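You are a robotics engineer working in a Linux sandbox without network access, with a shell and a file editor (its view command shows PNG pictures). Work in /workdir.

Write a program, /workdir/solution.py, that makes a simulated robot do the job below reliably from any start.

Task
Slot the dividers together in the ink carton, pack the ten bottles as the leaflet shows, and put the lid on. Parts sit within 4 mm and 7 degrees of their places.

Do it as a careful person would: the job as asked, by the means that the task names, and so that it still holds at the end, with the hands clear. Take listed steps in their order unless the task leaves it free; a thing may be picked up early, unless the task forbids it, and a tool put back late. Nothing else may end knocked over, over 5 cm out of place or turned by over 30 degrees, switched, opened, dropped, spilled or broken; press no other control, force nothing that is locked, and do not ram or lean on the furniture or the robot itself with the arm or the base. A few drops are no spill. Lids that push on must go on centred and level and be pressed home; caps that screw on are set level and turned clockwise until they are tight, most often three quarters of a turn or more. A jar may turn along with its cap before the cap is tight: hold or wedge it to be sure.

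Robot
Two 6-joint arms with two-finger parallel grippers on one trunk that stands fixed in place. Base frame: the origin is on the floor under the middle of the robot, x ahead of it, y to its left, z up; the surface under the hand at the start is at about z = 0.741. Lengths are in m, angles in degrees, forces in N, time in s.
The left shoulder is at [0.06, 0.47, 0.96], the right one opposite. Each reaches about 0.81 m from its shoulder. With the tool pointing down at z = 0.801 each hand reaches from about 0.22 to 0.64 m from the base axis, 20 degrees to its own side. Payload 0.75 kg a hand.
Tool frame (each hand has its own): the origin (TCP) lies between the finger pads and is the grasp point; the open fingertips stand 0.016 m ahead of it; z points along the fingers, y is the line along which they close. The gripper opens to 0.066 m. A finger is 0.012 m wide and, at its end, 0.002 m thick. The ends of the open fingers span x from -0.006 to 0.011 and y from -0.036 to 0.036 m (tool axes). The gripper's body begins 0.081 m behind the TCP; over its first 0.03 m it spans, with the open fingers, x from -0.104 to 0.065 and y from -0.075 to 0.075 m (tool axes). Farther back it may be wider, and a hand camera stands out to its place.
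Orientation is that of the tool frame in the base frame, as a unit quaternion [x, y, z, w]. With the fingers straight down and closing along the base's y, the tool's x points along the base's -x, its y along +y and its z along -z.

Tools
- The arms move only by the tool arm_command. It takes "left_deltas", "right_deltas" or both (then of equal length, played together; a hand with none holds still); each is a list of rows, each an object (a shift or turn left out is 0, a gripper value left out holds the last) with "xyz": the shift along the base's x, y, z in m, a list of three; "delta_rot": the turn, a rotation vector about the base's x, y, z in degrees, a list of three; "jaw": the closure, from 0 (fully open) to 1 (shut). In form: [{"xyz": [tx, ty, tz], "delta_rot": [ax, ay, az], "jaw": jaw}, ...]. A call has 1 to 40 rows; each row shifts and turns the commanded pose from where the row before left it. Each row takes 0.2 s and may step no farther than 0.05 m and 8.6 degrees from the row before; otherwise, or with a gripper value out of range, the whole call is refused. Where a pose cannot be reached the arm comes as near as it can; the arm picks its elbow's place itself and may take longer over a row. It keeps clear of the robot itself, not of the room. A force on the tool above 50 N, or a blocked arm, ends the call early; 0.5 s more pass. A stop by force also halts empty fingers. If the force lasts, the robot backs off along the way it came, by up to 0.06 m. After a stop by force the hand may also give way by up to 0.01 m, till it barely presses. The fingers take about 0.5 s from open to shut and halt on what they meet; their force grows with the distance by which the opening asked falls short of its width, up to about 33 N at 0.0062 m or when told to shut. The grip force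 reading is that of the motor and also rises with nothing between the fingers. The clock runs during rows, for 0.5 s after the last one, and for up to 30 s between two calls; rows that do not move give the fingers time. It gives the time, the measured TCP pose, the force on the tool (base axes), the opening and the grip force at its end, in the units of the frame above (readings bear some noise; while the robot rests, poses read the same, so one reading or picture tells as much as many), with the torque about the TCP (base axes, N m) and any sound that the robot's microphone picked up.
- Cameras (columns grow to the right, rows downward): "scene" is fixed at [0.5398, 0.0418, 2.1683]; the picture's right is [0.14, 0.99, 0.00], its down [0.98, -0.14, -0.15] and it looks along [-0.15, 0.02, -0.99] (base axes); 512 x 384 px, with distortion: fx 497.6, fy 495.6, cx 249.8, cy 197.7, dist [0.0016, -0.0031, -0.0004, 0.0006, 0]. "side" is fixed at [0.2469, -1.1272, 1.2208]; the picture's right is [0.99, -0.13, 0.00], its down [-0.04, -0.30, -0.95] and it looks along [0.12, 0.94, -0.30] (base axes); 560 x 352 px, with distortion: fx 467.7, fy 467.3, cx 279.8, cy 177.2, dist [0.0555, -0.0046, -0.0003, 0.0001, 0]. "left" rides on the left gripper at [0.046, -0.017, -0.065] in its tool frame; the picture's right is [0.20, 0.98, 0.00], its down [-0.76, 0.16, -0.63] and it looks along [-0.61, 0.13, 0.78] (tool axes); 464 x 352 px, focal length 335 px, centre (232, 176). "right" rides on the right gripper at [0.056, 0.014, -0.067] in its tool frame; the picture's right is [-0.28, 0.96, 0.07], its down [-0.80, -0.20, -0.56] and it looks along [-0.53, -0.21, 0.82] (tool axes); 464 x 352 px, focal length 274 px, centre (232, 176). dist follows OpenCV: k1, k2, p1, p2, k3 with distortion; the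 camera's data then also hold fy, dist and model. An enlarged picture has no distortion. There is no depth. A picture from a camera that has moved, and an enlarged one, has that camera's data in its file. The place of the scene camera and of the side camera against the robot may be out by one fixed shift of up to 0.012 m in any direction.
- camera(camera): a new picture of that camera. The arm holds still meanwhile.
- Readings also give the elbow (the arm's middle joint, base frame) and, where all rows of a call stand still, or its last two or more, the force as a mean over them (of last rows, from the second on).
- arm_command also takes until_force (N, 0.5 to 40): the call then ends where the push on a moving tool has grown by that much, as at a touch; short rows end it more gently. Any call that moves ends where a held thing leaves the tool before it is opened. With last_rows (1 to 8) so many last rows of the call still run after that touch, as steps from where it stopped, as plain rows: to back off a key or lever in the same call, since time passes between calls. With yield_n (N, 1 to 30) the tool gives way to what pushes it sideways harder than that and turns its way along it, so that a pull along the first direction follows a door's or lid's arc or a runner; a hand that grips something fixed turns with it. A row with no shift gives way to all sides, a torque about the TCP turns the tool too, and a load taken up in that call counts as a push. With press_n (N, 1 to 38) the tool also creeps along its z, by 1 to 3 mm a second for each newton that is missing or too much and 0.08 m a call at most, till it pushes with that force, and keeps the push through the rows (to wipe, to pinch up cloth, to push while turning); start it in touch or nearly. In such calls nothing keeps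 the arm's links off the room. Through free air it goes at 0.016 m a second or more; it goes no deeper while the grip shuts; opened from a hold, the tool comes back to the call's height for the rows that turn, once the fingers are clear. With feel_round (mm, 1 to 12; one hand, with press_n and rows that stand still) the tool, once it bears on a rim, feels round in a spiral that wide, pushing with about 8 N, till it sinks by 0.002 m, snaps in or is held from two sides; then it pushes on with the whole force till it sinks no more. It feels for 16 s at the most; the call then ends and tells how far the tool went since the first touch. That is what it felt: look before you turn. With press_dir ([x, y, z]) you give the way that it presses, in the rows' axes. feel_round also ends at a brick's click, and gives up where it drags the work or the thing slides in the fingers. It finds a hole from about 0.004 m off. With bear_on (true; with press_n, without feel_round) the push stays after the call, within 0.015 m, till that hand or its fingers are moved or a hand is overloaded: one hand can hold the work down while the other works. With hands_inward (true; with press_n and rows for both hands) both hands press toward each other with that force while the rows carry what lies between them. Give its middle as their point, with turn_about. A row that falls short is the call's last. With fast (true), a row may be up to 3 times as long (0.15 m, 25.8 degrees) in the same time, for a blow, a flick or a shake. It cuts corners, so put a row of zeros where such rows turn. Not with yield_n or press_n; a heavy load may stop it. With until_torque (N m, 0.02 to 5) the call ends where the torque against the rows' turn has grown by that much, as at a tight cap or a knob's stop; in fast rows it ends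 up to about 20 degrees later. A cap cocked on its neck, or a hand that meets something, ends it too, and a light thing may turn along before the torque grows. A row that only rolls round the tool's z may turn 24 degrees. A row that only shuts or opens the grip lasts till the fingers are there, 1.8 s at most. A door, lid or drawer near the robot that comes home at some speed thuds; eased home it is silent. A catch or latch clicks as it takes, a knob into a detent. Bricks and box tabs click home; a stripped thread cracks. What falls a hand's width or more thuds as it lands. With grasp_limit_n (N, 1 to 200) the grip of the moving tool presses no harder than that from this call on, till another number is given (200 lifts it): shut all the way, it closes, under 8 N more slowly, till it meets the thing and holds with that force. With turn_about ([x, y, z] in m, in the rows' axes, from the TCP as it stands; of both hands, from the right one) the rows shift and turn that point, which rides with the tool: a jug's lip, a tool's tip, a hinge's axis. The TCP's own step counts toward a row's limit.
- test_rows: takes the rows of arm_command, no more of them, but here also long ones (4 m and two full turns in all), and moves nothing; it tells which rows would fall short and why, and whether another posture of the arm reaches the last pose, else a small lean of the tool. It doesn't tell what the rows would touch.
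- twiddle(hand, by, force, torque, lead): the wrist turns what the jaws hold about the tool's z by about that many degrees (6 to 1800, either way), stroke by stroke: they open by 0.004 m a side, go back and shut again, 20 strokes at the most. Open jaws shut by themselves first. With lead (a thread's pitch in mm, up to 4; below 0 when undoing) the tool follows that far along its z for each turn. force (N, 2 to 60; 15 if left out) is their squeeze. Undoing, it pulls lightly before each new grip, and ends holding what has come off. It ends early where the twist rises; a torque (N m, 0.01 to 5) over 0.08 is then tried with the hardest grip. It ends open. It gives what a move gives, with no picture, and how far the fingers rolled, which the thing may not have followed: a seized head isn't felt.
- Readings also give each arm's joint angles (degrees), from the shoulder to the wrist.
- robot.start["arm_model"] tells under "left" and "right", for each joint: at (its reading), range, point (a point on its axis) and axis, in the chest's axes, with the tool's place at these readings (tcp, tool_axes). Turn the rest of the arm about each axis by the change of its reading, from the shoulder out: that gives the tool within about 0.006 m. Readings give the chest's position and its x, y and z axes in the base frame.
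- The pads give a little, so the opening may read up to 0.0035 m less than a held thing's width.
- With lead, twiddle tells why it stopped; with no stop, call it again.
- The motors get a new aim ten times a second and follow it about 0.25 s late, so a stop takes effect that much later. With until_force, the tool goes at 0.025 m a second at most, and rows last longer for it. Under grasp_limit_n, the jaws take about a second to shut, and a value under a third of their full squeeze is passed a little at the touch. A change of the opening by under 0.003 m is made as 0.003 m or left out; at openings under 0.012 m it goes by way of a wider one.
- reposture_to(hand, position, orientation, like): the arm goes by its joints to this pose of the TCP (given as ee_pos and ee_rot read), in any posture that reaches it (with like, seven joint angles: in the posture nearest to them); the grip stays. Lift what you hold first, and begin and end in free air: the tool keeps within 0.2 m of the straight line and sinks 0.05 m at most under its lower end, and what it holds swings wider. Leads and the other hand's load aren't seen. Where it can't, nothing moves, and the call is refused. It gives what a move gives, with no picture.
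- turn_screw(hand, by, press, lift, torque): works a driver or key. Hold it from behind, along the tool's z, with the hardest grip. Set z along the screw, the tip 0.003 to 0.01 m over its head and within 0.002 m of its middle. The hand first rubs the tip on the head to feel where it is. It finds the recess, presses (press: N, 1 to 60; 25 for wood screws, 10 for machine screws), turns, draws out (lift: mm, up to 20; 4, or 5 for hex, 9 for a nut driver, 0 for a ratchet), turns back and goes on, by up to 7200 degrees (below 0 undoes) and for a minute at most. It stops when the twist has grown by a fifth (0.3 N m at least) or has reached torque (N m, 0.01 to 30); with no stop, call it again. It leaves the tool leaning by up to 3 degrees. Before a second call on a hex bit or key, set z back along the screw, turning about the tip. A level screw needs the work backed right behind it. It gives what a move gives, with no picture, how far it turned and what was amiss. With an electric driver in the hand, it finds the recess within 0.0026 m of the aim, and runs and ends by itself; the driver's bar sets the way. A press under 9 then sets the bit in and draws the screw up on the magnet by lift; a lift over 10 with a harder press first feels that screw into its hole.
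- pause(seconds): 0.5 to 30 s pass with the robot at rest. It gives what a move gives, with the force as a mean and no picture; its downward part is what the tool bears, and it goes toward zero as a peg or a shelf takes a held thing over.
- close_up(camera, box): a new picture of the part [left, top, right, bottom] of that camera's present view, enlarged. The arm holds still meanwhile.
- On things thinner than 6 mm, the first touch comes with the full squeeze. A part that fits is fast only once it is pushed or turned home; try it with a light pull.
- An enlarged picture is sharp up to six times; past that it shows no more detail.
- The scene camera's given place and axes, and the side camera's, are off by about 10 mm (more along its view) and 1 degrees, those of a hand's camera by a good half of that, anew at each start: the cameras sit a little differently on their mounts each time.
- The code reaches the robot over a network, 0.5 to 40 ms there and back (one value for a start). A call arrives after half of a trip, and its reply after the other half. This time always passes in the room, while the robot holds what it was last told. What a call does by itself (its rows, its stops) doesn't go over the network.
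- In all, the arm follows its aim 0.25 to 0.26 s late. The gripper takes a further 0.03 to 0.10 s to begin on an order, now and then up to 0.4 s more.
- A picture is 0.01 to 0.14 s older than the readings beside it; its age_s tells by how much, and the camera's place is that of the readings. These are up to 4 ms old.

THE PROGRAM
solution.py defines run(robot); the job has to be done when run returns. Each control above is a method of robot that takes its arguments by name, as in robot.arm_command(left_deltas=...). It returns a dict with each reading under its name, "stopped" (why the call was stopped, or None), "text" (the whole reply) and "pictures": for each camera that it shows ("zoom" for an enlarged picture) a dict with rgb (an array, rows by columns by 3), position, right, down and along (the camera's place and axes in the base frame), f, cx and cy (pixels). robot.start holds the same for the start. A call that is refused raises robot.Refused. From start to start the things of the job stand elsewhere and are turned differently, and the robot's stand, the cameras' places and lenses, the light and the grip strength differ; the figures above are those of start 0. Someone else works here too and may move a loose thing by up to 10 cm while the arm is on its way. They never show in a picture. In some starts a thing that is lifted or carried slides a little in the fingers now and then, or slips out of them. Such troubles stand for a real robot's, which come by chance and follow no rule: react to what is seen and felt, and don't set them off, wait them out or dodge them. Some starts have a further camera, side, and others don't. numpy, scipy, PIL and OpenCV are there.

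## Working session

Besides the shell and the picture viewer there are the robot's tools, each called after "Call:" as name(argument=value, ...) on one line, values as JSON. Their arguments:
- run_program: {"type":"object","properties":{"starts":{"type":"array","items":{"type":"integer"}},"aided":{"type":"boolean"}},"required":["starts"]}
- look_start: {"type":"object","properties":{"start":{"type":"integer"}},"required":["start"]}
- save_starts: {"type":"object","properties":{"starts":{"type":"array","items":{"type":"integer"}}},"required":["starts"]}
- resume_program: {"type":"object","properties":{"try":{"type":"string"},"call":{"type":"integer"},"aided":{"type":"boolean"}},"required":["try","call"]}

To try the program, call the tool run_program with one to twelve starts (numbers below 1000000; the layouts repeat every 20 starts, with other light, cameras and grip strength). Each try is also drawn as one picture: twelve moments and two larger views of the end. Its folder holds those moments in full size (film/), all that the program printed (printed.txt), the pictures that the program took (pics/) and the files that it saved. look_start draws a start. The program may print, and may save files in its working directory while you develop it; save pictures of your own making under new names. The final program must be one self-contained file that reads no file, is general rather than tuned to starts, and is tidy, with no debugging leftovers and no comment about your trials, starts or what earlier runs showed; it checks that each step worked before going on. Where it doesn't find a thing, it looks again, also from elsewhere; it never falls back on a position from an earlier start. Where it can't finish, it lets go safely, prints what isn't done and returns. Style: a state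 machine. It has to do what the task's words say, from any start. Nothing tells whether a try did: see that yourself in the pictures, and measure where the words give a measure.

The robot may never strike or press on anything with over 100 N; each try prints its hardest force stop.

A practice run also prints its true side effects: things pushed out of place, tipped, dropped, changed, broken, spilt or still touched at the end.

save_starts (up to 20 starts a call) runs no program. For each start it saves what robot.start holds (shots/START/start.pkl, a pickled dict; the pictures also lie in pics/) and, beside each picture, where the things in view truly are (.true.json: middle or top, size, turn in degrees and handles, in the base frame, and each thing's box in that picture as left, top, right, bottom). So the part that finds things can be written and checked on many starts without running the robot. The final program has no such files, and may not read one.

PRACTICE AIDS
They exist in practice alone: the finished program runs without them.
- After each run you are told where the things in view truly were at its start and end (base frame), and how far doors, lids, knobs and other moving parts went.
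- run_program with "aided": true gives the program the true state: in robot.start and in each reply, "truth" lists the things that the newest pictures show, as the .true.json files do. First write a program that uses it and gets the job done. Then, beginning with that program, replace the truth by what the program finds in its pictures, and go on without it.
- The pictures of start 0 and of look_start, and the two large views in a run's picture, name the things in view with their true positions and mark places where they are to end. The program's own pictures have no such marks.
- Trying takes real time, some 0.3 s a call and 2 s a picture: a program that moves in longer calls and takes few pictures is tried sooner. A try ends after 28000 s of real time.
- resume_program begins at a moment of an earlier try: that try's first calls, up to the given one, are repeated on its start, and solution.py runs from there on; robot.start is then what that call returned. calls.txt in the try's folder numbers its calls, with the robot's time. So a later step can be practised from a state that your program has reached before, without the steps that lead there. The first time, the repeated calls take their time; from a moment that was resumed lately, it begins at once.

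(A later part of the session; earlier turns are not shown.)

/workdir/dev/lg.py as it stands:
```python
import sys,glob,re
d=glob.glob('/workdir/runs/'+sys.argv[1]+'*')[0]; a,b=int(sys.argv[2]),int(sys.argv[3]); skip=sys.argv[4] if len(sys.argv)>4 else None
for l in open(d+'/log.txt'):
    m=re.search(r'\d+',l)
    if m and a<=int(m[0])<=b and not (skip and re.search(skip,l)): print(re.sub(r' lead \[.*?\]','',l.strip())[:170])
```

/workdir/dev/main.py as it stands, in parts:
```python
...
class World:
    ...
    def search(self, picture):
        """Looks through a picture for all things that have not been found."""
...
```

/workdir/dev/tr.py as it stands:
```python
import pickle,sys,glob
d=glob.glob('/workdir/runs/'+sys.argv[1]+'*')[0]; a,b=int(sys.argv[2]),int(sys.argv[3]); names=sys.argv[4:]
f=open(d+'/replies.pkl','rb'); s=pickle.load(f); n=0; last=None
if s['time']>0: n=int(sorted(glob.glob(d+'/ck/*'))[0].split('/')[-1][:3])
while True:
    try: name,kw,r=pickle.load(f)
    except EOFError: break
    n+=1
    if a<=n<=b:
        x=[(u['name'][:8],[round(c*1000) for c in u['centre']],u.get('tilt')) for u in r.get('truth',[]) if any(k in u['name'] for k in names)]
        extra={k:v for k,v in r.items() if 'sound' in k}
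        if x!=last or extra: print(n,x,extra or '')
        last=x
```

```bash
cd /workdir && grep -E "mv (10[0-7]|18[89]|19[0-5]|20[4-9]|210) " runs/023_start214/log.txt | cut -c7-150; python3 dev/tr.py 023_start214 189 210 carton long | cut -c1-100; python3 dev/lg.py 023_start206 183 190 see; python3 - <<'E'
import glob,re,numpy as np
np.set_printoptions(precision=1,suppress=True)
for d in sorted(glob.glob('/workdir/runs/02[03]*')):
    L=open(d+'/log.txt').read().split('\n'); E={'l':[],'r':[]}
    for i,l in enumerate(L):
        if 'ALIGN>lower' in l and 'true' in l:
            m=re.search(r'mv \d+ (\w) .*off \[(.*?)\]',L[i+1])
            if m: E[m[1]].append(np.hypot(*np.array(m[2].split(),float)[:2]))
    print(d[-3:],np.array(E['l']),np.array(E['r']))
E
```

```text
mv 100 l [349.1 41.7 851.8] off [-0.6 1.8 -0.8 0.5 0.6 -0.1] lead [0 -0.1 0.6 0.2 -1.6 -0.4] +++--+ gap 1.5 F [-5.5 7.8 2]
mv 101 l [350.1 40.7 850.7] off [0.1 0.6 -1.2 0 0.1 0.2] lead [-0.3 0.1 0.4 0.5 -1.4 -0.6] -+++-- gap 1.5 F [-5.2 8.2 1.6]
mv 102 l [349.5 40.6 850.1] off [-0.6 0.7 -0.7 0.4 0 0] lead [-0.2 0 0.4 0.3 -1.6 -0.4] -+++-- gap 1.5 F [-8.3 12.5 -0.2]
mv 103 l [350.2 39.9 850.2] off [0.3 0 0 0 -0.1 0] lead [0 0.1 0.4 -0.1 -1.5 -0.1] +++--+ gap 1.5 F [-5.6 8.4 1.3]
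mv 104 l [350.7 38.6 846.2] off [0.5 -1 1.8 -0.3 -0.1 -0.2] lead [0 0.2 0.4 0.1 -1.5 -0.3] +++--+ gap 1.5 F [-3.1 4.1 3.8]
mv 105 l [352.3 36.5 843.6] off [2 -3.1 7.2 -1 -0.4 -0.6] lead [-0.1 0.7 0.8 0.3 -1.5 -0.9] +++--+ gap 1.5 F [1.7 -1.3 7.4]
mv 106 l [354.1 37.4 831.7] off [3.9 -2.2 10.4 -1 -0.4 -0.4] lead [-0.3 0.9 1 0.2 -2 -0.8] +++--+ gap 1.5 F [4 -3.9 15.9]
mv 107 l [355.8 36.4 831.3] off [5.6 -3.3 26.6 -1.6 -1 -0.2] lead [-0.3 2.6 1.2 0 -3.1 -0.7] +++--+ gap 2.3 F [-0.5 4.6 30.9]
mv 188 l [365.4 104.8 851.4] off [-1.2 -0.5 -0.2 0 0.1 -0.1] lead [0.4 0.6 0 -0.5 -0.8 0.5] +++--+ gap 1.9 F [0.1 -1.1 4.4]
mv 189 l [366.6 105.5 851.3] off [0.1 0.3 -0.2 0.2 0.1 -0.1] lead [0.4 0.5 0.1 -0.5 -1.1 0.3] +++--+ gap 1.9 F [-2 1.1 3.9]
mv 190 l [366.8 104.6 842.6] off [-0.2 -0.5 -0.8 0 0.4 0.2] lead [0.4 0.4 0.4 -0.2 -1.4 0.1] +++--- gap 1.9 F [-0.6 0.3 3.8]
mv 191 l [368.2 104.1 838.9] off [1.2 -1 3.5 -0.5 0 0.2] lead [0.3 0.9 0.4 -0.1 -1.3 -0.1] +++--- gap 1.9 F [0.7 -1.6 6.5]
mv 192 l [367.8 104.9 821.5] off [0.8 -0.2 1.1 -0.5 0 -0.1] lead [0.2 0.9 -0.1 0.2 -0.7 -0.5] ++++-- gap 1.9 F [2.1 -1.7 5.1]
mv 193 l [368.6 103.7 813] off [1.6 -1.4 9.3 -0.9 -0.4 0.3] lead [0.3 1.8 0.1 0.1 -1.3 0] ++++-- gap 1.9 F [-2.6 2.2 16]
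mv 194 l [369.4 103.4 800.3] off [2.4 -1.7 9.6 -0.9 -0.4 0.4] lead [0.2 1.8 0.2 0.2 -1.3 -0.1] ++++-- gap 1.9 F [-1.3 1.1 18.2]
mv 195 l [369.6 103.2 799.9] off [2.6 -1.9 12.1 -1.1 -0.5 0.3] lead [0.2 2.1 0.1 0.1 -1.4 -0.1] ++++-- gap 1.9 F [-4.7 4 17.6]
mv 204 l [365.7 109 850.8] off [0 0.6 -0.2 0.2 0 0.3] lead [0.4 0.3 0.2 -0.3 -1.4 0.3] ++++-- gap 1.9 F [-3.3 3.9 3.3]
mv 205 l [365.6 107.4 850.6] off [-0.3 -0.9 -0.2 -0.3 0.3 -0.3] lead [0.3 0.3 0.3 0 -1.3 0] +++--+ gap 1.9 F [-2.5 2.5 2.9]
mv 206 l [366.5 108.3 850.8] off [0.5 0.2 0.2 0 -0.1 0.1] lead [0.2 0.4 0.3 0.1 -0.8 -0.2] +++++- gap 1.9 F [-2.4 2.6 1.6]
mv 207 l [368.6 106.8 847.3] off [2.6 -1.2 3.8 -0.3 -0.7 0.2] lead [0.1 0.7 0.5 -0.4 -1.1 0.4] -+++-- gap 1.9 F [1.7 -0.2 6.8]
mv 208 l [370.4 104.8 844.1] off [4.4 -3.2 8.6 -0.9 -1.3 0.1] lead [0.1 1.2 0.7 -0.5 -0.9 0.4] -+++-- gap 1.9 F [2.6 -2.9 8.1]
mv 209 l [367.9 105.4 835.5] off [1.9 -2.6 15.1 -1 -1.2 0] lead [0.2 2.3 0.3 -0.3 -1.6 0.2] -+++-- gap 1.9 F [-4.9 4.6 21.3]
mv 210 l [368.7 103.3 829.4] off [2.7 -4.7 25.6 -1.7 -1.7 -0.3] lead [0.2 3.6 0.3 -0.1 -2 -0.2] -+++-- gap 1.9 F [-7.7 7.7 36.2]
189 [('ink cart', [347, 42, 768], 0), ('long div', [348, 42, 769], 2)] 
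191 [('ink cart', [348, 41, 769], 1), ('long div', [349, 41, 770], 1)] 
192 [('ink cart', [348, 41, 768], 0), ('long div', [349, 41, 769], 0)] 
193 [('ink cart', [349, 41, 768], 0), ('long div', [349, 41, 769], 2)] 
194 [('ink cart', [350, 40, 768], 0), ('long div', [349, 40, 769], 3)] 
195 [('ink cart', [350, 40, 768], 0), ('long div', [350, 40, 769], 3)] 
196 [('ink cart', [347, 44, 768], 0), ('long div', [347, 45, 769], 0)] 
207 [('ink cart', [348, 44, 769], 1), ('long div', [348, 45, 770], 1)] 
208 [('ink cart', [350, 43, 772], 5), ('long div', [350, 43, 773], 5)] 
209 [('ink cart', [351, 42, 771], 5), ('long div', [352, 42, 772], 7)] 
210 [('ink cart', [355, 38, 768], 0), ('long div', [356, 38, 769], 3)] 
mv 183 l [335 69.1 849.7] off [-0.4 0.7 -0.1 0.2 0 0.3] ++++-- gap 1.8 F [-2.7 3.1 2.3]
mv 184 l [335 68.9 849.4] off [-0.4 0.6 -0.5 0.3 0.2 -0.1] ++++-+ gap 1.8 F [-5.2 8.6 2.1]
mv 185 l [335.4 68.2 848.2] off [-0.1 0 -1.3 0.2 0.1 0] ++++-+ gap 1.8 F [-7.2 10.4 2.2]
185 t305 ALIGN>lower est [-0.3 -0.6 56.8 0.2 -0.2 0] true-est [1.2 0.5 0.3] tilt 0
mv 186 l [337.3 64.5 842.8] off [1.5 -3.1 0.8 -0.7 -0.3 -0.2] ++-+-+ gap 1.8 F [-6 9.5 2.1]
mv 187 l [338 64.1 835.9] off [2.1 -3.5 2 -1 -0.4 -0.2] ++++-- gap 1.8 F [1 -2.6 4.1]
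mv 188 l [337.6 64.4 819.8] off [1.8 -3.2 0.9 -1 -0.3 -0.1] ++++-- gap 1.8 F [0.9 -2 5.2]
mv 189 l [340.8 60.6 816.9] off [4.9 -6.9 13.4 -2 -1.3 0] ++++-- gap 1.8 F [0.2 0 17.9]
mv 190 l [343.3 56.7 816.3] off [7.4 -10.9 25.8 -3.1 -2.1 -0.2] ++++-- gap 1.8 F [-2.8 5.7 26.7]
190 t311 LOWER>back_off est [10.8 12.5 25.8 2.8 -2.4 -0.2] true-est [-5.7 -11.4 0.4] tilt 3
102 [1.7 1.6 0.6 0.5 0.6 1.4 0.1] [0.8 0.5 0.7]
103 [3.1 1.3 0.7 0.4 0.9 0.2 1. ] [0.9 0.4 0.6 2.  0.8 0.9 1.1 2. ]
113 [1.2 1.4 1.4 0.6] []
200 [2.8] []
204 [2.7 2.1 2.2 3.4 2.7 8.3 0.4 4.2 9.6] []
205 [0.9 0.4 0.6 0.6 0.9 1.4 1.1] []
206 [0.4 2.1 0.3 3.4 0.6 2.  1.8] [1.6 1.4 1.6 3.3 0.2 0.6 1.5 0.9 0.6]
207 [1.2 0.4 2.7 0.7 1.4 2.4 0.4] [0.9 1.9 1.8 0.5 0.4 1.6 1.1 0.4]
208 [1.8 0.4] []
209 [] []
210 [0.9 0.7 1.1 1.1 0.7 0.5 0.4 1. ] [1.5 1.1 0.8 2.1 1.3 1.2 1.  0.9]
211 [2.6] []
212 [2.  0.8 0.5 0.9 0.4] [0.6 0.2 1.6 0.8 1.  0.5 0.6 0.2 0.6 1.1 1.2]
213 [0.4 0.7 1.7 0.8 1.2] [0.7 1.2 1.1 0.8 1.5 1.3 0.9 0.9 0.4 0.7]
214 [1.1 1.4 0.4 0.4 0.5 2.9 1. ] []
```

```bash
cd /workdir && wc -l src/* && cat src/10_base.py src/20_shapes.py
```

```text
  250 src/10_base.py
  236 src/20_shapes.py
  222 src/30_vision.py
  265 src/40_world.py
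  303 src/50_arm.py
  171 src/60_plan.py
  419 src/70_job.py
 1866 total
"""Packs the ink carton: slots the dividers together, puts in the ten bottles, fits the lid.

The parts fit to about a millimetre, while the arms and cameras are off by far more. So every
picture is matched against the outlines of the parts, and the matches feed one Kalman filter that
holds the parts' poses together with the errors of the cameras and the joints. A state machine
(class Job) works from that estimate and checks each step by sight and by feel.

Lengths are in metres and angles in radians; the shapes of the parts are written in millimetres.
A pose is a 4 x 4 matrix.
"""
import itertools
from collections import namedtuple

import cv2
import numpy as np
from numpy.linalg import inv, norm
from scipy.spatial.transform import Rotation

MM = 1e-3
DEG = np.pi / 180


# ------------------------------------------------------------------------------------ geometry

def shift(x=0.0, y=0.0, z=0.0):
    """A pure shift; arrays give a stack of poses."""
    offset = np.stack(np.broadcast_arrays(x, y, z), axis=-1)
    pose = np.tile(np.eye(4), offset.shape[:-1] + (1, 1))
    pose[..., :3, 3] = offset
    return pose


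def turn(axis, angle):
    """A pure turn about "x", "y" or "z"; an array gives a stack of poses."""
    i, j = {"x": (1, 2), "y": (2, 0), "z": (0, 1)}[axis]
    pose = shift(np.zeros(np.shape(angle)))
    pose[..., i, i] = pose[..., j, j] = np.cos(angle)
    pose[..., j, i] = np.sin(angle)
    pose[..., i, j] = -np.sin(angle)
    return pose


def stretch(scale):
    return np.eye(4) * np.where(np.arange(4) < 3, np.asarray(scale)[..., None, None], 1)


def to_pose(step):
    """The pose of a step: a shift and a rotation vector."""
    step = np.asarray(step, float)
    pose = shift(step[..., 0], step[..., 1], step[..., 2])
    pose[..., :3, :3] = Rotation.from_rotvec(step[..., 3:6]).as_matrix()
    return pose


def to_step(pose):
    return np.r_[pose[:3, 3], Rotation.from_matrix(pose[:3, :3]).as_rotvec()]


def step_between(start, end):
    """The shift and rotation vector, in the base's axes, that lead from one pose to another."""
    return np.r_[end[:3, 3] - start[:3, 3], to_step(end @ inv(start))[3:]]


def carry(pose, points):
    """Points (n, 3) of a frame, as seen from outside it."""
    return points @ np.swapaxes(pose[..., :3, :3], -1, -2) + pose[..., None, :3, 3]


def raised(pose, height):
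    return shift(z=height) @ pose


def yaw_of(pose):
    return np.arctan2(pose[..., 1, 0], pose[..., 0, 0])


def tilt_of(pose):
    return np.arccos(np.clip(pose[..., 2, 2], -1, 1))


def unit(vectors):
    return vectors / np.maximum(norm(vectors, axis=-1, keepdims=True), 1e-12)


def ramp(value, zero, one):
    return np.clip((value - zero) / (one - zero), 0, 1)


def grid(*axes):
    """All combinations of the given values, as one flat array for each axis."""
    return [values.ravel() for values in np.meshgrid(*axes, indexing="ij")]


def spread(x, y, z, roll, pitch, yaw):
    """Six sizes that go with a step, given in millimetres and degrees."""
    return np.array([x * MM, y * MM, z * MM, roll * DEG, pitch * DEG, yaw * DEG])


# ---------------------------------------------------------------------------------- kinematics

ELBOW_OFFSET, UPPER_ARM, FOREARM, HAND_LENGTH = 0.05955, 0.3, 0.3, 0.1998
SHOULDERS = {"left": shift(0.06, 0.47, 0.96), "right": shift(0.06, -0.47, 0.96)}
POINTING_DOWN = turn("y", np.pi)


def joint_frames(q):
    """The frames of the six joints and of the tool, seen from the shoulder."""
    frames = [turn("z", q[..., 0])]
    for link in (turn("y", q[..., 1]),
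                 shift(ELBOW_OFFSET, 0, UPPER_ARM) @ turn("y", q[..., 2] - np.pi / 2),
                 shift(FOREARM) @ turn("x", q[..., 3]),
                 turn("y", q[..., 4]),
                 turn("x", q[..., 5]),
                 shift(HAND_LENGTH) @ turn("y", np.pi / 2)):
        frames.append(frames[-1] @ link)
    return frames


def joint_twists(frames):
    """For each joint a column: the velocity that it gives the origin, and its axis."""
    axes = np.array([frame[:3, k] for frame, k in zip(frames, (2, 1, 1, 0, 1, 0))])
    points = np.array([frame[:3, 3] for frame in frames[:6]])
    return np.hstack([np.cross(points, axes), axes]).T


def joints_for(tool):
    """Joint angles for tool poses seen from the shoulder; NaN where out of reach."""
    x, y, z = np.moveaxis(tool[..., :3, 3] - HAND_LENGTH * tool[..., :3, 2], -1, 0)
    upper, crank = np.hypot(ELBOW_OFFSET, UPPER_ARM), np.arctan2(ELBOW_OFFSET, UPPER_ARM)
    span = np.sqrt(x * x + y * y + z * z)
    with np.errstate(invalid="ignore"):
        rise = np.arccos((upper ** 2 + span ** 2 - FOREARM ** 2) / (2 * upper * span))
        bend = np.arccos((upper ** 2 + FOREARM ** 2 - span ** 2) / (2 * upper * FOREARM))
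    waist = np.arctan2(y, x)
    shoulder = np.pi / 2 - np.arctan2(z, np.hypot(x, y)) - rise - crank
    elbow = np.pi - bend + crank
    wrist = turn("y", np.pi / 2 - shoulder - elbow) @ turn("z", -waist) @ tool @ turn("y", -np.pi / 2)
    return np.stack([waist, shoulder, elbow,
                     np.arctan2(wrist[..., 1, 0], -wrist[..., 2, 0]),
                     np.arccos(np.clip(wrist[..., 0, 0], -1, 1)),
                     np.arctan2(wrist[..., 0, 1], wrist[..., 0, 2])], axis=-1)


# ------------------------------------------------------------------------------- the estimate

class Belief:
    """A joint Gaussian estimate of everything that is only roughly known."""

    def __init__(self):
        self.mean = np.zeros(0)
        self.cov = np.zeros((0, 0))

    def add(self, sigma):
        """Adds unknowns with mean zero and returns their place in the state."""
        span = slice(len(self.mean), len(self.mean) + len(sigma))
        self.mean = np.pad(self.mean, (0, len(sigma)))
        self.cov = np.pad(self.cov, (0, len(sigma)))
        self.reset(span, sigma)
        return span

    def reset(self, span, sigma):
        self.mean[span] = self.cov[span, :] = self.cov[:, span] = 0
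        self.cov[span, span] = np.diag(np.square(sigma))

    def absorb(self, model, info, pull):
        """Iterated Kalman update with the likelihood exp(pull . m - m . info . m / 2).

        model() gives m and its Jacobian at the present mean.
        """
        start = self.mean.copy()
        for _ in range(3):
            value, jacobian = model()
            cross = self.cov @ jacobian.T
            gain = cross @ inv(np.eye(len(value)) + info @ jacobian @ cross)
            self.mean = start + gain @ (pull + info @ (jacobian @ (self.mean - start) - value))
        cov = self.cov - gain @ info @ cross.T
        self.cov = (cov + cov.T) / 2


class Frame:
    """A pose in the estimate: a nominal pose on a parent frame, followed by an unknown step."""

    def __init__(self, belief, parent, nominal, sigma):
        self.belief, self.parent, self.nominal = belief, parent, nominal
        self.span = belief.add(sigma)

    def put(self, parent, nominal, sigma):
        """Forgets what was known and starts afresh on this parent."""
        self.parent, self.nominal = parent, nominal
        self.belief.reset(self.span, sigma)

    def loosen(self, sigma, pivot=np.zeros(3)):
        """Allows for an unknown shift, and a turn about a point of the frame."""
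        root = own_steps(shift(*-pivot), np.diag(sigma))
        self.belief.cov[self.span, self.span] += root @ root.T

    @property
    def local(self):
        return self.nominal @ to_pose(self.belief.mean[self.span])

    @property
    def pose(self):
        return self.parent.pose @ self.local if self.parent else self.local

    def linearise(self):
        """The pose, and its twist in the base frame for each unknown of the estimate."""
        base, twists = (self.parent.linearise() if self.parent
                        else (np.eye(4), np.zeros((6, len(self.belief.mean)))))
        pose, axes = base @ self.local, (base @ self.nominal)[:3, :3]
        twists[:, self.span] = np.block([[axes, np.cross(pose[:3, 3], axes.T).T],
                                         [np.zeros((3, 3)), axes]])
        return pose, twists


class ToolFrame:
    """A hand's true pose: the joint readings, each with an unknown offset, from the shoulder."""

    OFFSETS = np.array([0.8, 0.5, 0.5, 3.0, 3.0, 2.0]) * DEG

    def __init__(self, belief, shoulder):
        self.belief, self.shoulder = belief, shoulder
        self.span = belief.add(self.OFFSETS)
        self.reading = np.zeros(6)

    def frames_at(self, reading):
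        shoulder = self.shoulder.pose
        return [shoulder @ frame for frame in joint_frames(reading + self.belief.mean[self.span])]

    def reading_for(self, pose):
        return joints_for(inv(self.shoulder.pose) @ pose) - self.belief.mean[self.span]

    @property
    def pose(self):
        return self.frames_at(self.reading)[-1]

    def linearise(self):
        twists, frames = self.shoulder.linearise()[1], self.frames_at(self.reading)
        twists[:, self.span] = joint_twists(frames)
        return frames[-1], twists


def own_steps(pose, twists):
    """Twists in the base frame, written as steps of a frame at that pose."""
    back = pose[:3, :3].T
    return np.vstack([back @ (twists[:3] + np.cross(twists[3:].T, pose[:3, 3]).T), back @ twists[3:]])


def root_of(cov):
    values, vectors = np.linalg.eigh(cov)
    return vectors * np.sqrt(np.maximum(values, 0))


# -------------------------------------------------------------------------------------- shapes
# Each has its origin in the middle of its foot and its length along x.

CARTON_SIZE, WALL, FLOOR = (220.0, 90.3, 62.65), 2.85, 3.8
LID_SIZE, HANDLE_LENGTH, HANDLE_HEIGHT, HANDLE_RADIUS = (229.0, 99.15, 43.7), 78.0, 67.65, 3.85
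RACK_SIZE, RACK_FLOOR, RACK_SLOTS = (68.3, 172.7, 21.0), 7.7, 35.3 * np.arange(-2, 3)
LONG_LENGTH, SHORT_LENGTH, CARD_THICKNESS, CARD_HEIGHT, CHAMFER = 212.7, 82.9, 2.9, 56.9, 2.95
BODY_RADIUS, BODY_HEIGHT, CAP_RADIUS, CAP_FOOT, BOTTLE_HEIGHT = 18.6, 53.9, 11.15, 65.0, 84.25
LABEL_HEIGHTS = (19.7, 47.0)
CELL_PITCH = 43.35
SLOTS = CELL_PITCH * np.array([-1.5, 1.5, -0.5, 0.5])
LEAFLET_WIDTH, LEAFLET_HEIGHT, LEAFLET_LEAN = 441.0, 319.0, 29 * DEG

INKS = ("red", "blue", "black")
EAST, NORTH, UP = np.eye(3)


class Shape:
    """What a thing looks like and what room it takes.

    edges: points on its outlines, for exact matching. Each row holds the point, the way the edge
        runs, the normals of the two faces that meet there, whether the first of them is a top face
        that catches the light and, for the outline of a round bar, the bar's radius.
    boxes, drums: solids, for what it hides and what may hit it.
    probes: pairs of points that should both have (or not both have) a colour, for finding it.
    """

    def __init__(self):
        self.edges, self.boxes, self.drums, self.probes = np.zeros((0, 14)), [], [], []

    @property
    def extent(self):
        """No solid part is farther than this from the origin."""
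        return max([norm(np.maximum(-low, high)) for low, high in self.boxes]
                   + [norm(drum[1:]) for drum in self.drums])

    def add_edge(self, points, tangent, face, other_face, lit=False, radius=0.0):
        rows = np.zeros((len(points), 14))
        rows[:, 0:3], rows[:, 3:6], rows[:, 6:9], rows[:, 9:12] = points * MM, tangent, face, other_face
        rows[:, 12], rows[:, 13] = lit, radius * MM
        self.edges = np.vstack([self.edges, rows])

    def add_line(self, start, end, face, other_face, pitch=2.0, **kind):
        way = np.subtract(end, start)
        count = max(1, round(norm(way) / pitch))
        self.add_edge(start + np.outer((np.arange(count) + 0.5) / count, way), unit(way),
                      face, other_face, **kind)

    def add_bar(self, start, end, radius, pitch=1.0):
        for side in (-1, 1):
            self.add_line(start, end, UP, -UP, pitch, radius=side * radius)

    def add_box(self, low, high):
        self.boxes.append((np.multiply(low, MM), np.multiply(high, MM)))

    def add_probes(self, colour, weight, points, twins=None):
        pairs = np.stack([points, points if twins is None else twins]) * MM
        self.probes.append((colour, weight, pairs))


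def radials(count):
    angles = np.arange(count) * 2 * np.pi / count
    return np.column_stack([np.cos(angles), np.sin(angles), np.zeros(count)])


def border(length, width, pitch):
    """Points round a level rectangle."""
    corners = np.array([[1, 1, 0], [-1, 1, 0], [-1, -1, 0], [1, -1, 0], [1, 1, 0]]) * [length, width, 0] / 2
    return np.vstack([np.linspace(a, b, max(1, round(norm(b - a) / pitch)), endpoint=False)
                      for a, b in itertools.pairwise(corners)])


def block_shape(size, wall=None):
    """A brown block, or with a wall thickness an open box."""
    shape, half, top = Shape(), np.array([size[0], size[1], 0]) / 2, size[2] * UP
    for out in (EAST, NORTH, -EAST, -NORTH):
        along = np.cross(UP, out)
        a, b = (out - along) * half, (out + along) * half
        shape.add_line(a + top, b + top, UP, out, lit=True)
        shape.add_line(a, b, out, out, pitch=5)
        shape.add_line(b, b + top, out, along)
        if wall:
            shape.add_line(a + top + wall * (along - out), b + top - wall * (along + out), UP, -out, lit=True)
            shape.add_box(*np.sort([a, b + top - wall * out], axis=0))
    shape.add_box(-half, half + (FLOOR * UP if wall else top))
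    for weight, margin in ((0.7, -8), (0.3, -40), (-1, 10)):
        points = border(size[0] + margin, size[1] + margin, 18)
        shape.add_probes("brown", weight, points, points + top)
    return shape


def lid_shape():
    shape, end, height = block_shape(LID_SIZE), HANDLE_LENGTH / 2, HANDLE_HEIGHT
    shape.add_bar((8 - end, 0, height), (end - 8, 0, height), HANDLE_RADIUS)
    shape.add_box((-end - HANDLE_RADIUS, -HANDLE_RADIUS, LID_SIZE[2]),
                  (end + HANDLE_RADIUS, HANDLE_RADIUS, height + HANDLE_RADIUS))
    bar = np.linspace((8 - end, 0, height), (end - 8, 0, height), 7)
    shape.add_probes("brown", -0.3, bar)
    return shape


def carton_shape():
    shape = block_shape(CARTON_SIZE, WALL)
    shape.add_probes("white", -2, np.linspace((0, -35, CARTON_SIZE[2]), (0, 35, CARTON_SIZE[2]), 15))
    return shape


def divider_shape(length, slots):
    """A card with cut corners; slots are those that open upward."""
    shape, end, top, cut = Shape(), length / 2, CARD_HEIGHT, CHAMFER
    outline = [(cut - end, 0), (-end, cut), (-end, top - cut), (cut - end, top)]
    for x in sorted(slots):
        outline += [(x - 5, top), (x - 2, top - 5), (x - 2, top / 2),
                    (x + 2, top / 2), (x + 2, top - 5), (x + 5, top)]
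    outline += [(end - cut, top), (end, top - cut), (end, cut), (end - cut, 0), (cut - end, 0)]
    corners = np.insert(np.array(outline, float), 1, 0, axis=1)
    normals = unit(np.cross(np.diff(corners, axis=0), NORTH))
    half = NORTH * CARD_THICKNESS / 2
    for k, (a, b) in enumerate(itertools.pairwise(corners)):
        for side in (-1, 1):
            shape.add_line(a + side * half, b + side * half, normals[k], side * NORTH,
                           pitch=1.5, lit=normals[k][2] > 0.6)
        shape.add_line(a - half / 2, a + half / 2, normals[k], normals[k - 1], pitch=0.7)
    shape.add_box(-end * EAST - half, end * EAST + half + top * UP)
    return shape


def full_rack_shape():
    """The rack with the upper edge of a card over each slot."""
    shape = block_shape(RACK_SIZE)
    for slot, side in itertools.product(RACK_SLOTS, (-1, 1)):
        middle = (slot + side * CARD_THICKNESS / 2) * NORTH + (RACK_FLOOR + CARD_HEIGHT) * UP
        shape.add_line(middle - 30 * EAST, middle + 30 * EAST, UP, side * NORTH, lit=True)
    return shape


def bottle_shape(ink):
    shape, out = Shape(), radials(64)
    around = np.cross(UP, out)
    shape.add_edge(CAP_RADIUS * out + BOTTLE_HEIGHT * UP, around, UP, out)
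    shape.add_edge(BODY_RADIUS * out + BODY_HEIGHT * UP, around, -out, -out)
    for height in LABEL_HEIGHTS:
        shape.add_edge(BODY_RADIUS * out + height * UP, around, out - 0.1 * UP, out - 0.1 * UP)
    shape.add_bar((CAP_FOOT + 2) * UP, (BOTTLE_HEIGHT - 1) * UP, CAP_RADIUS, pitch=1.5)
    shape.add_bar(6 * UP, (BODY_HEIGHT - 1) * UP, BODY_RADIUS, pitch=2.0)
    shape.drums = MM * np.array([[0, BODY_HEIGHT, BODY_RADIUS], [0, BODY_HEIGHT + 5, BODY_RADIUS - 4],
                                 [CAP_FOOT, BOTTLE_HEIGHT, CAP_RADIUS]])
    out = radials(10)
    shape.add_probes(ink, 0.5, (CAP_RADIUS - 3) * out + BOTTLE_HEIGHT * UP)
    shape.add_probes(ink, 0.5, (BODY_RADIUS - 3) * out + BODY_HEIGHT * UP)
    shape.add_probes("table", -0.3, (BODY_RADIUS - 4) * out + 8 * UP)
    ring = (BODY_RADIUS + 4) * out
    shape.add_probes(ink, -1, ring + LABEL_HEIGHTS[1] * UP, (CAP_RADIUS + 5) * out + BOTTLE_HEIGHT * UP)
    return shape


def on_leaflet(left, right, bottom, top, count=3):
    """Points of a patch of the sheet, which is measured from the middle of its lower edge."""
    across, up = grid(np.linspace(left, right, count), np.linspace(bottom, top, count))
    return np.column_stack([up * np.sin(LEAFLET_LEAN), -across, up * np.cos(LEAFLET_LEAN) + 2])


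def leaflet_shape():
    shape, half = Shape(), LEAFLET_WIDTH / 2
    for low, high in itertools.pairwise(np.linspace(0, LEAFLET_HEIGHT, 13)):
        shape.add_box((low * np.sin(LEAFLET_LEAN), -half, 0), (220, half, high * np.cos(LEAFLET_LEAN)))
    blank = [(115, 210, 108, 185), (0, 210, 294, 312), (-212, -168, 8, 92), (-45, 16, 8, 80),
             (195, 214, 8, 90), (85, 125, 47, 49)]
    drawn = [(29, 182, 17, 38), (29, 182, 58, 79), (-135, -75, 35, 55), (-190, -130, 218, 232),
             (35, 70, 135, 148)]
    beside = [(-half - 7, -half - 7, 10, 300), (half + 7, half + 7, 10, 300), (-200, 200, -10, -10)]
    for colour, weight, patches in (("white", 0.5, blank), ("brown", 0.5, drawn), ("white", -0.5, drawn),
                                    ("brown", -0.5, blank), ("white", -0.2, beside)):
        shape.add_probes(colour, weight, np.vstack([on_leaflet(*patch) for patch in patches]))
    return shape


def fingers_shape():
    """The edges of the fully open fingers that their own camera sees, in the tool frame."""
    shape = Shape()
    for side in (-1, 1):
        for line in (((-2.1, 33.33, 17.05), (8.0, 33.33, 17.05)), ((-2.1, 33.33, 17.05), (-11.69, 35.92, -10.58)),
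                     ((8.0, 35.11, 17.05), (13.56, 47.16, -10.58))):
            shape.add_line(*np.multiply(line, (1, side, 1)), UP, -UP, pitch=0.7)
    return shape


OPEN_FINGERS = fingers_shape()
CARTON, LID, LEAFLET = carton_shape(), lid_shape(), leaflet_shape()
RACK, FULL_RACK = block_shape(RACK_SIZE), full_rack_shape()
LONG_DIVIDER, SHORT_DIVIDER = divider_shape(LONG_LENGTH, SLOTS), divider_shape(SHORT_LENGTH, ())
BOTTLES = {ink: bottle_shape(ink) for ink in INKS}


def distance_to(shape, points):
    """How far points of the shape's own frame are from its solids; below zero inside."""
    excesses = [np.maximum(low - points, points - high) for low, high in shape.boxes]
    for low, high, radius in shape.drums:
        excesses.append(np.stack([norm(points[..., :2], axis=-1) - radius,
                                  np.maximum(low - points[..., 2], points[..., 2] - high)], axis=-1))
    return np.min([norm(np.maximum(excess, 0), axis=-1) + np.minimum(excess.max(axis=-1), 0)
                   for excess in excesses], axis=0)


def skin_of(shape):
    """Points round the top and the foot of a shape's solids."""
    rims = [border(*(high - low)[:2], 0.008) + np.r_[(low + high)[:2] / 2, z]
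            for low, high in shape.boxes for z in (low[2], high[2])]
    return np.vstack(rims + [drum[2] * radials(12) + z * UP for drum in shape.drums for z in drum[:2]])


def hidden_by(boxes, drums, eye, points, margin):
    """Which points the solids, grown by the margin, hide from the eye."""
    rays, hidden = points - eye + 1e-12, np.zeros(len(points), bool)
    for low, high in boxes:
        near, far = np.sort([(low - margin - eye) / rays, (high + margin - eye) / rays], axis=0)
        hidden |= np.maximum(near.max(axis=1), 0) < np.minimum(far.min(axis=1), 1)
    for low, high, radius in drums:
        near, far = np.sort(np.outer([low - margin - eye[2], high + margin - eye[2]], 1 / rays[:, 2]), axis=0)
        square = np.sum(rays[:, :2] ** 2, axis=1)
        nearest = -rays[:, :2] @ eye[:2] / square
        half = np.sqrt(np.maximum(nearest ** 2 - (eye[:2] @ eye[:2] - (radius + margin) ** 2) / square, 0))
        hidden |= np.maximum(near, nearest - half).clip(min=0) < np.minimum(far, nearest + half).clip(max=1)
    return hidden


def finger_points(gap):
    """Points along the edges of the two fingers, in the tool frame: (2, n, 3)."""
    levels = np.array([17, 13, 9, 4, 0, -6, -13, -20, -29, -38, -46, -52, -58, -66, -81])
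    back, front, inner, outer = (np.interp(levels, [-81, -58, -46, -29, 17], values) for values in (
        [-17, -21, -25, -18.5, -2.5], [17, 20, 22, 17.5, 8], [5, 5, 5, 4, 0], [25, 25, 25, 22, 2]))
    finger = np.vstack([np.column_stack([x, y, levels]) for x in (back, front) for y in (inner, outer)])
    finger = finger * MM + gap / 2 * NORTH
    return np.stack([finger, finger * [1, -1, 1]])
```

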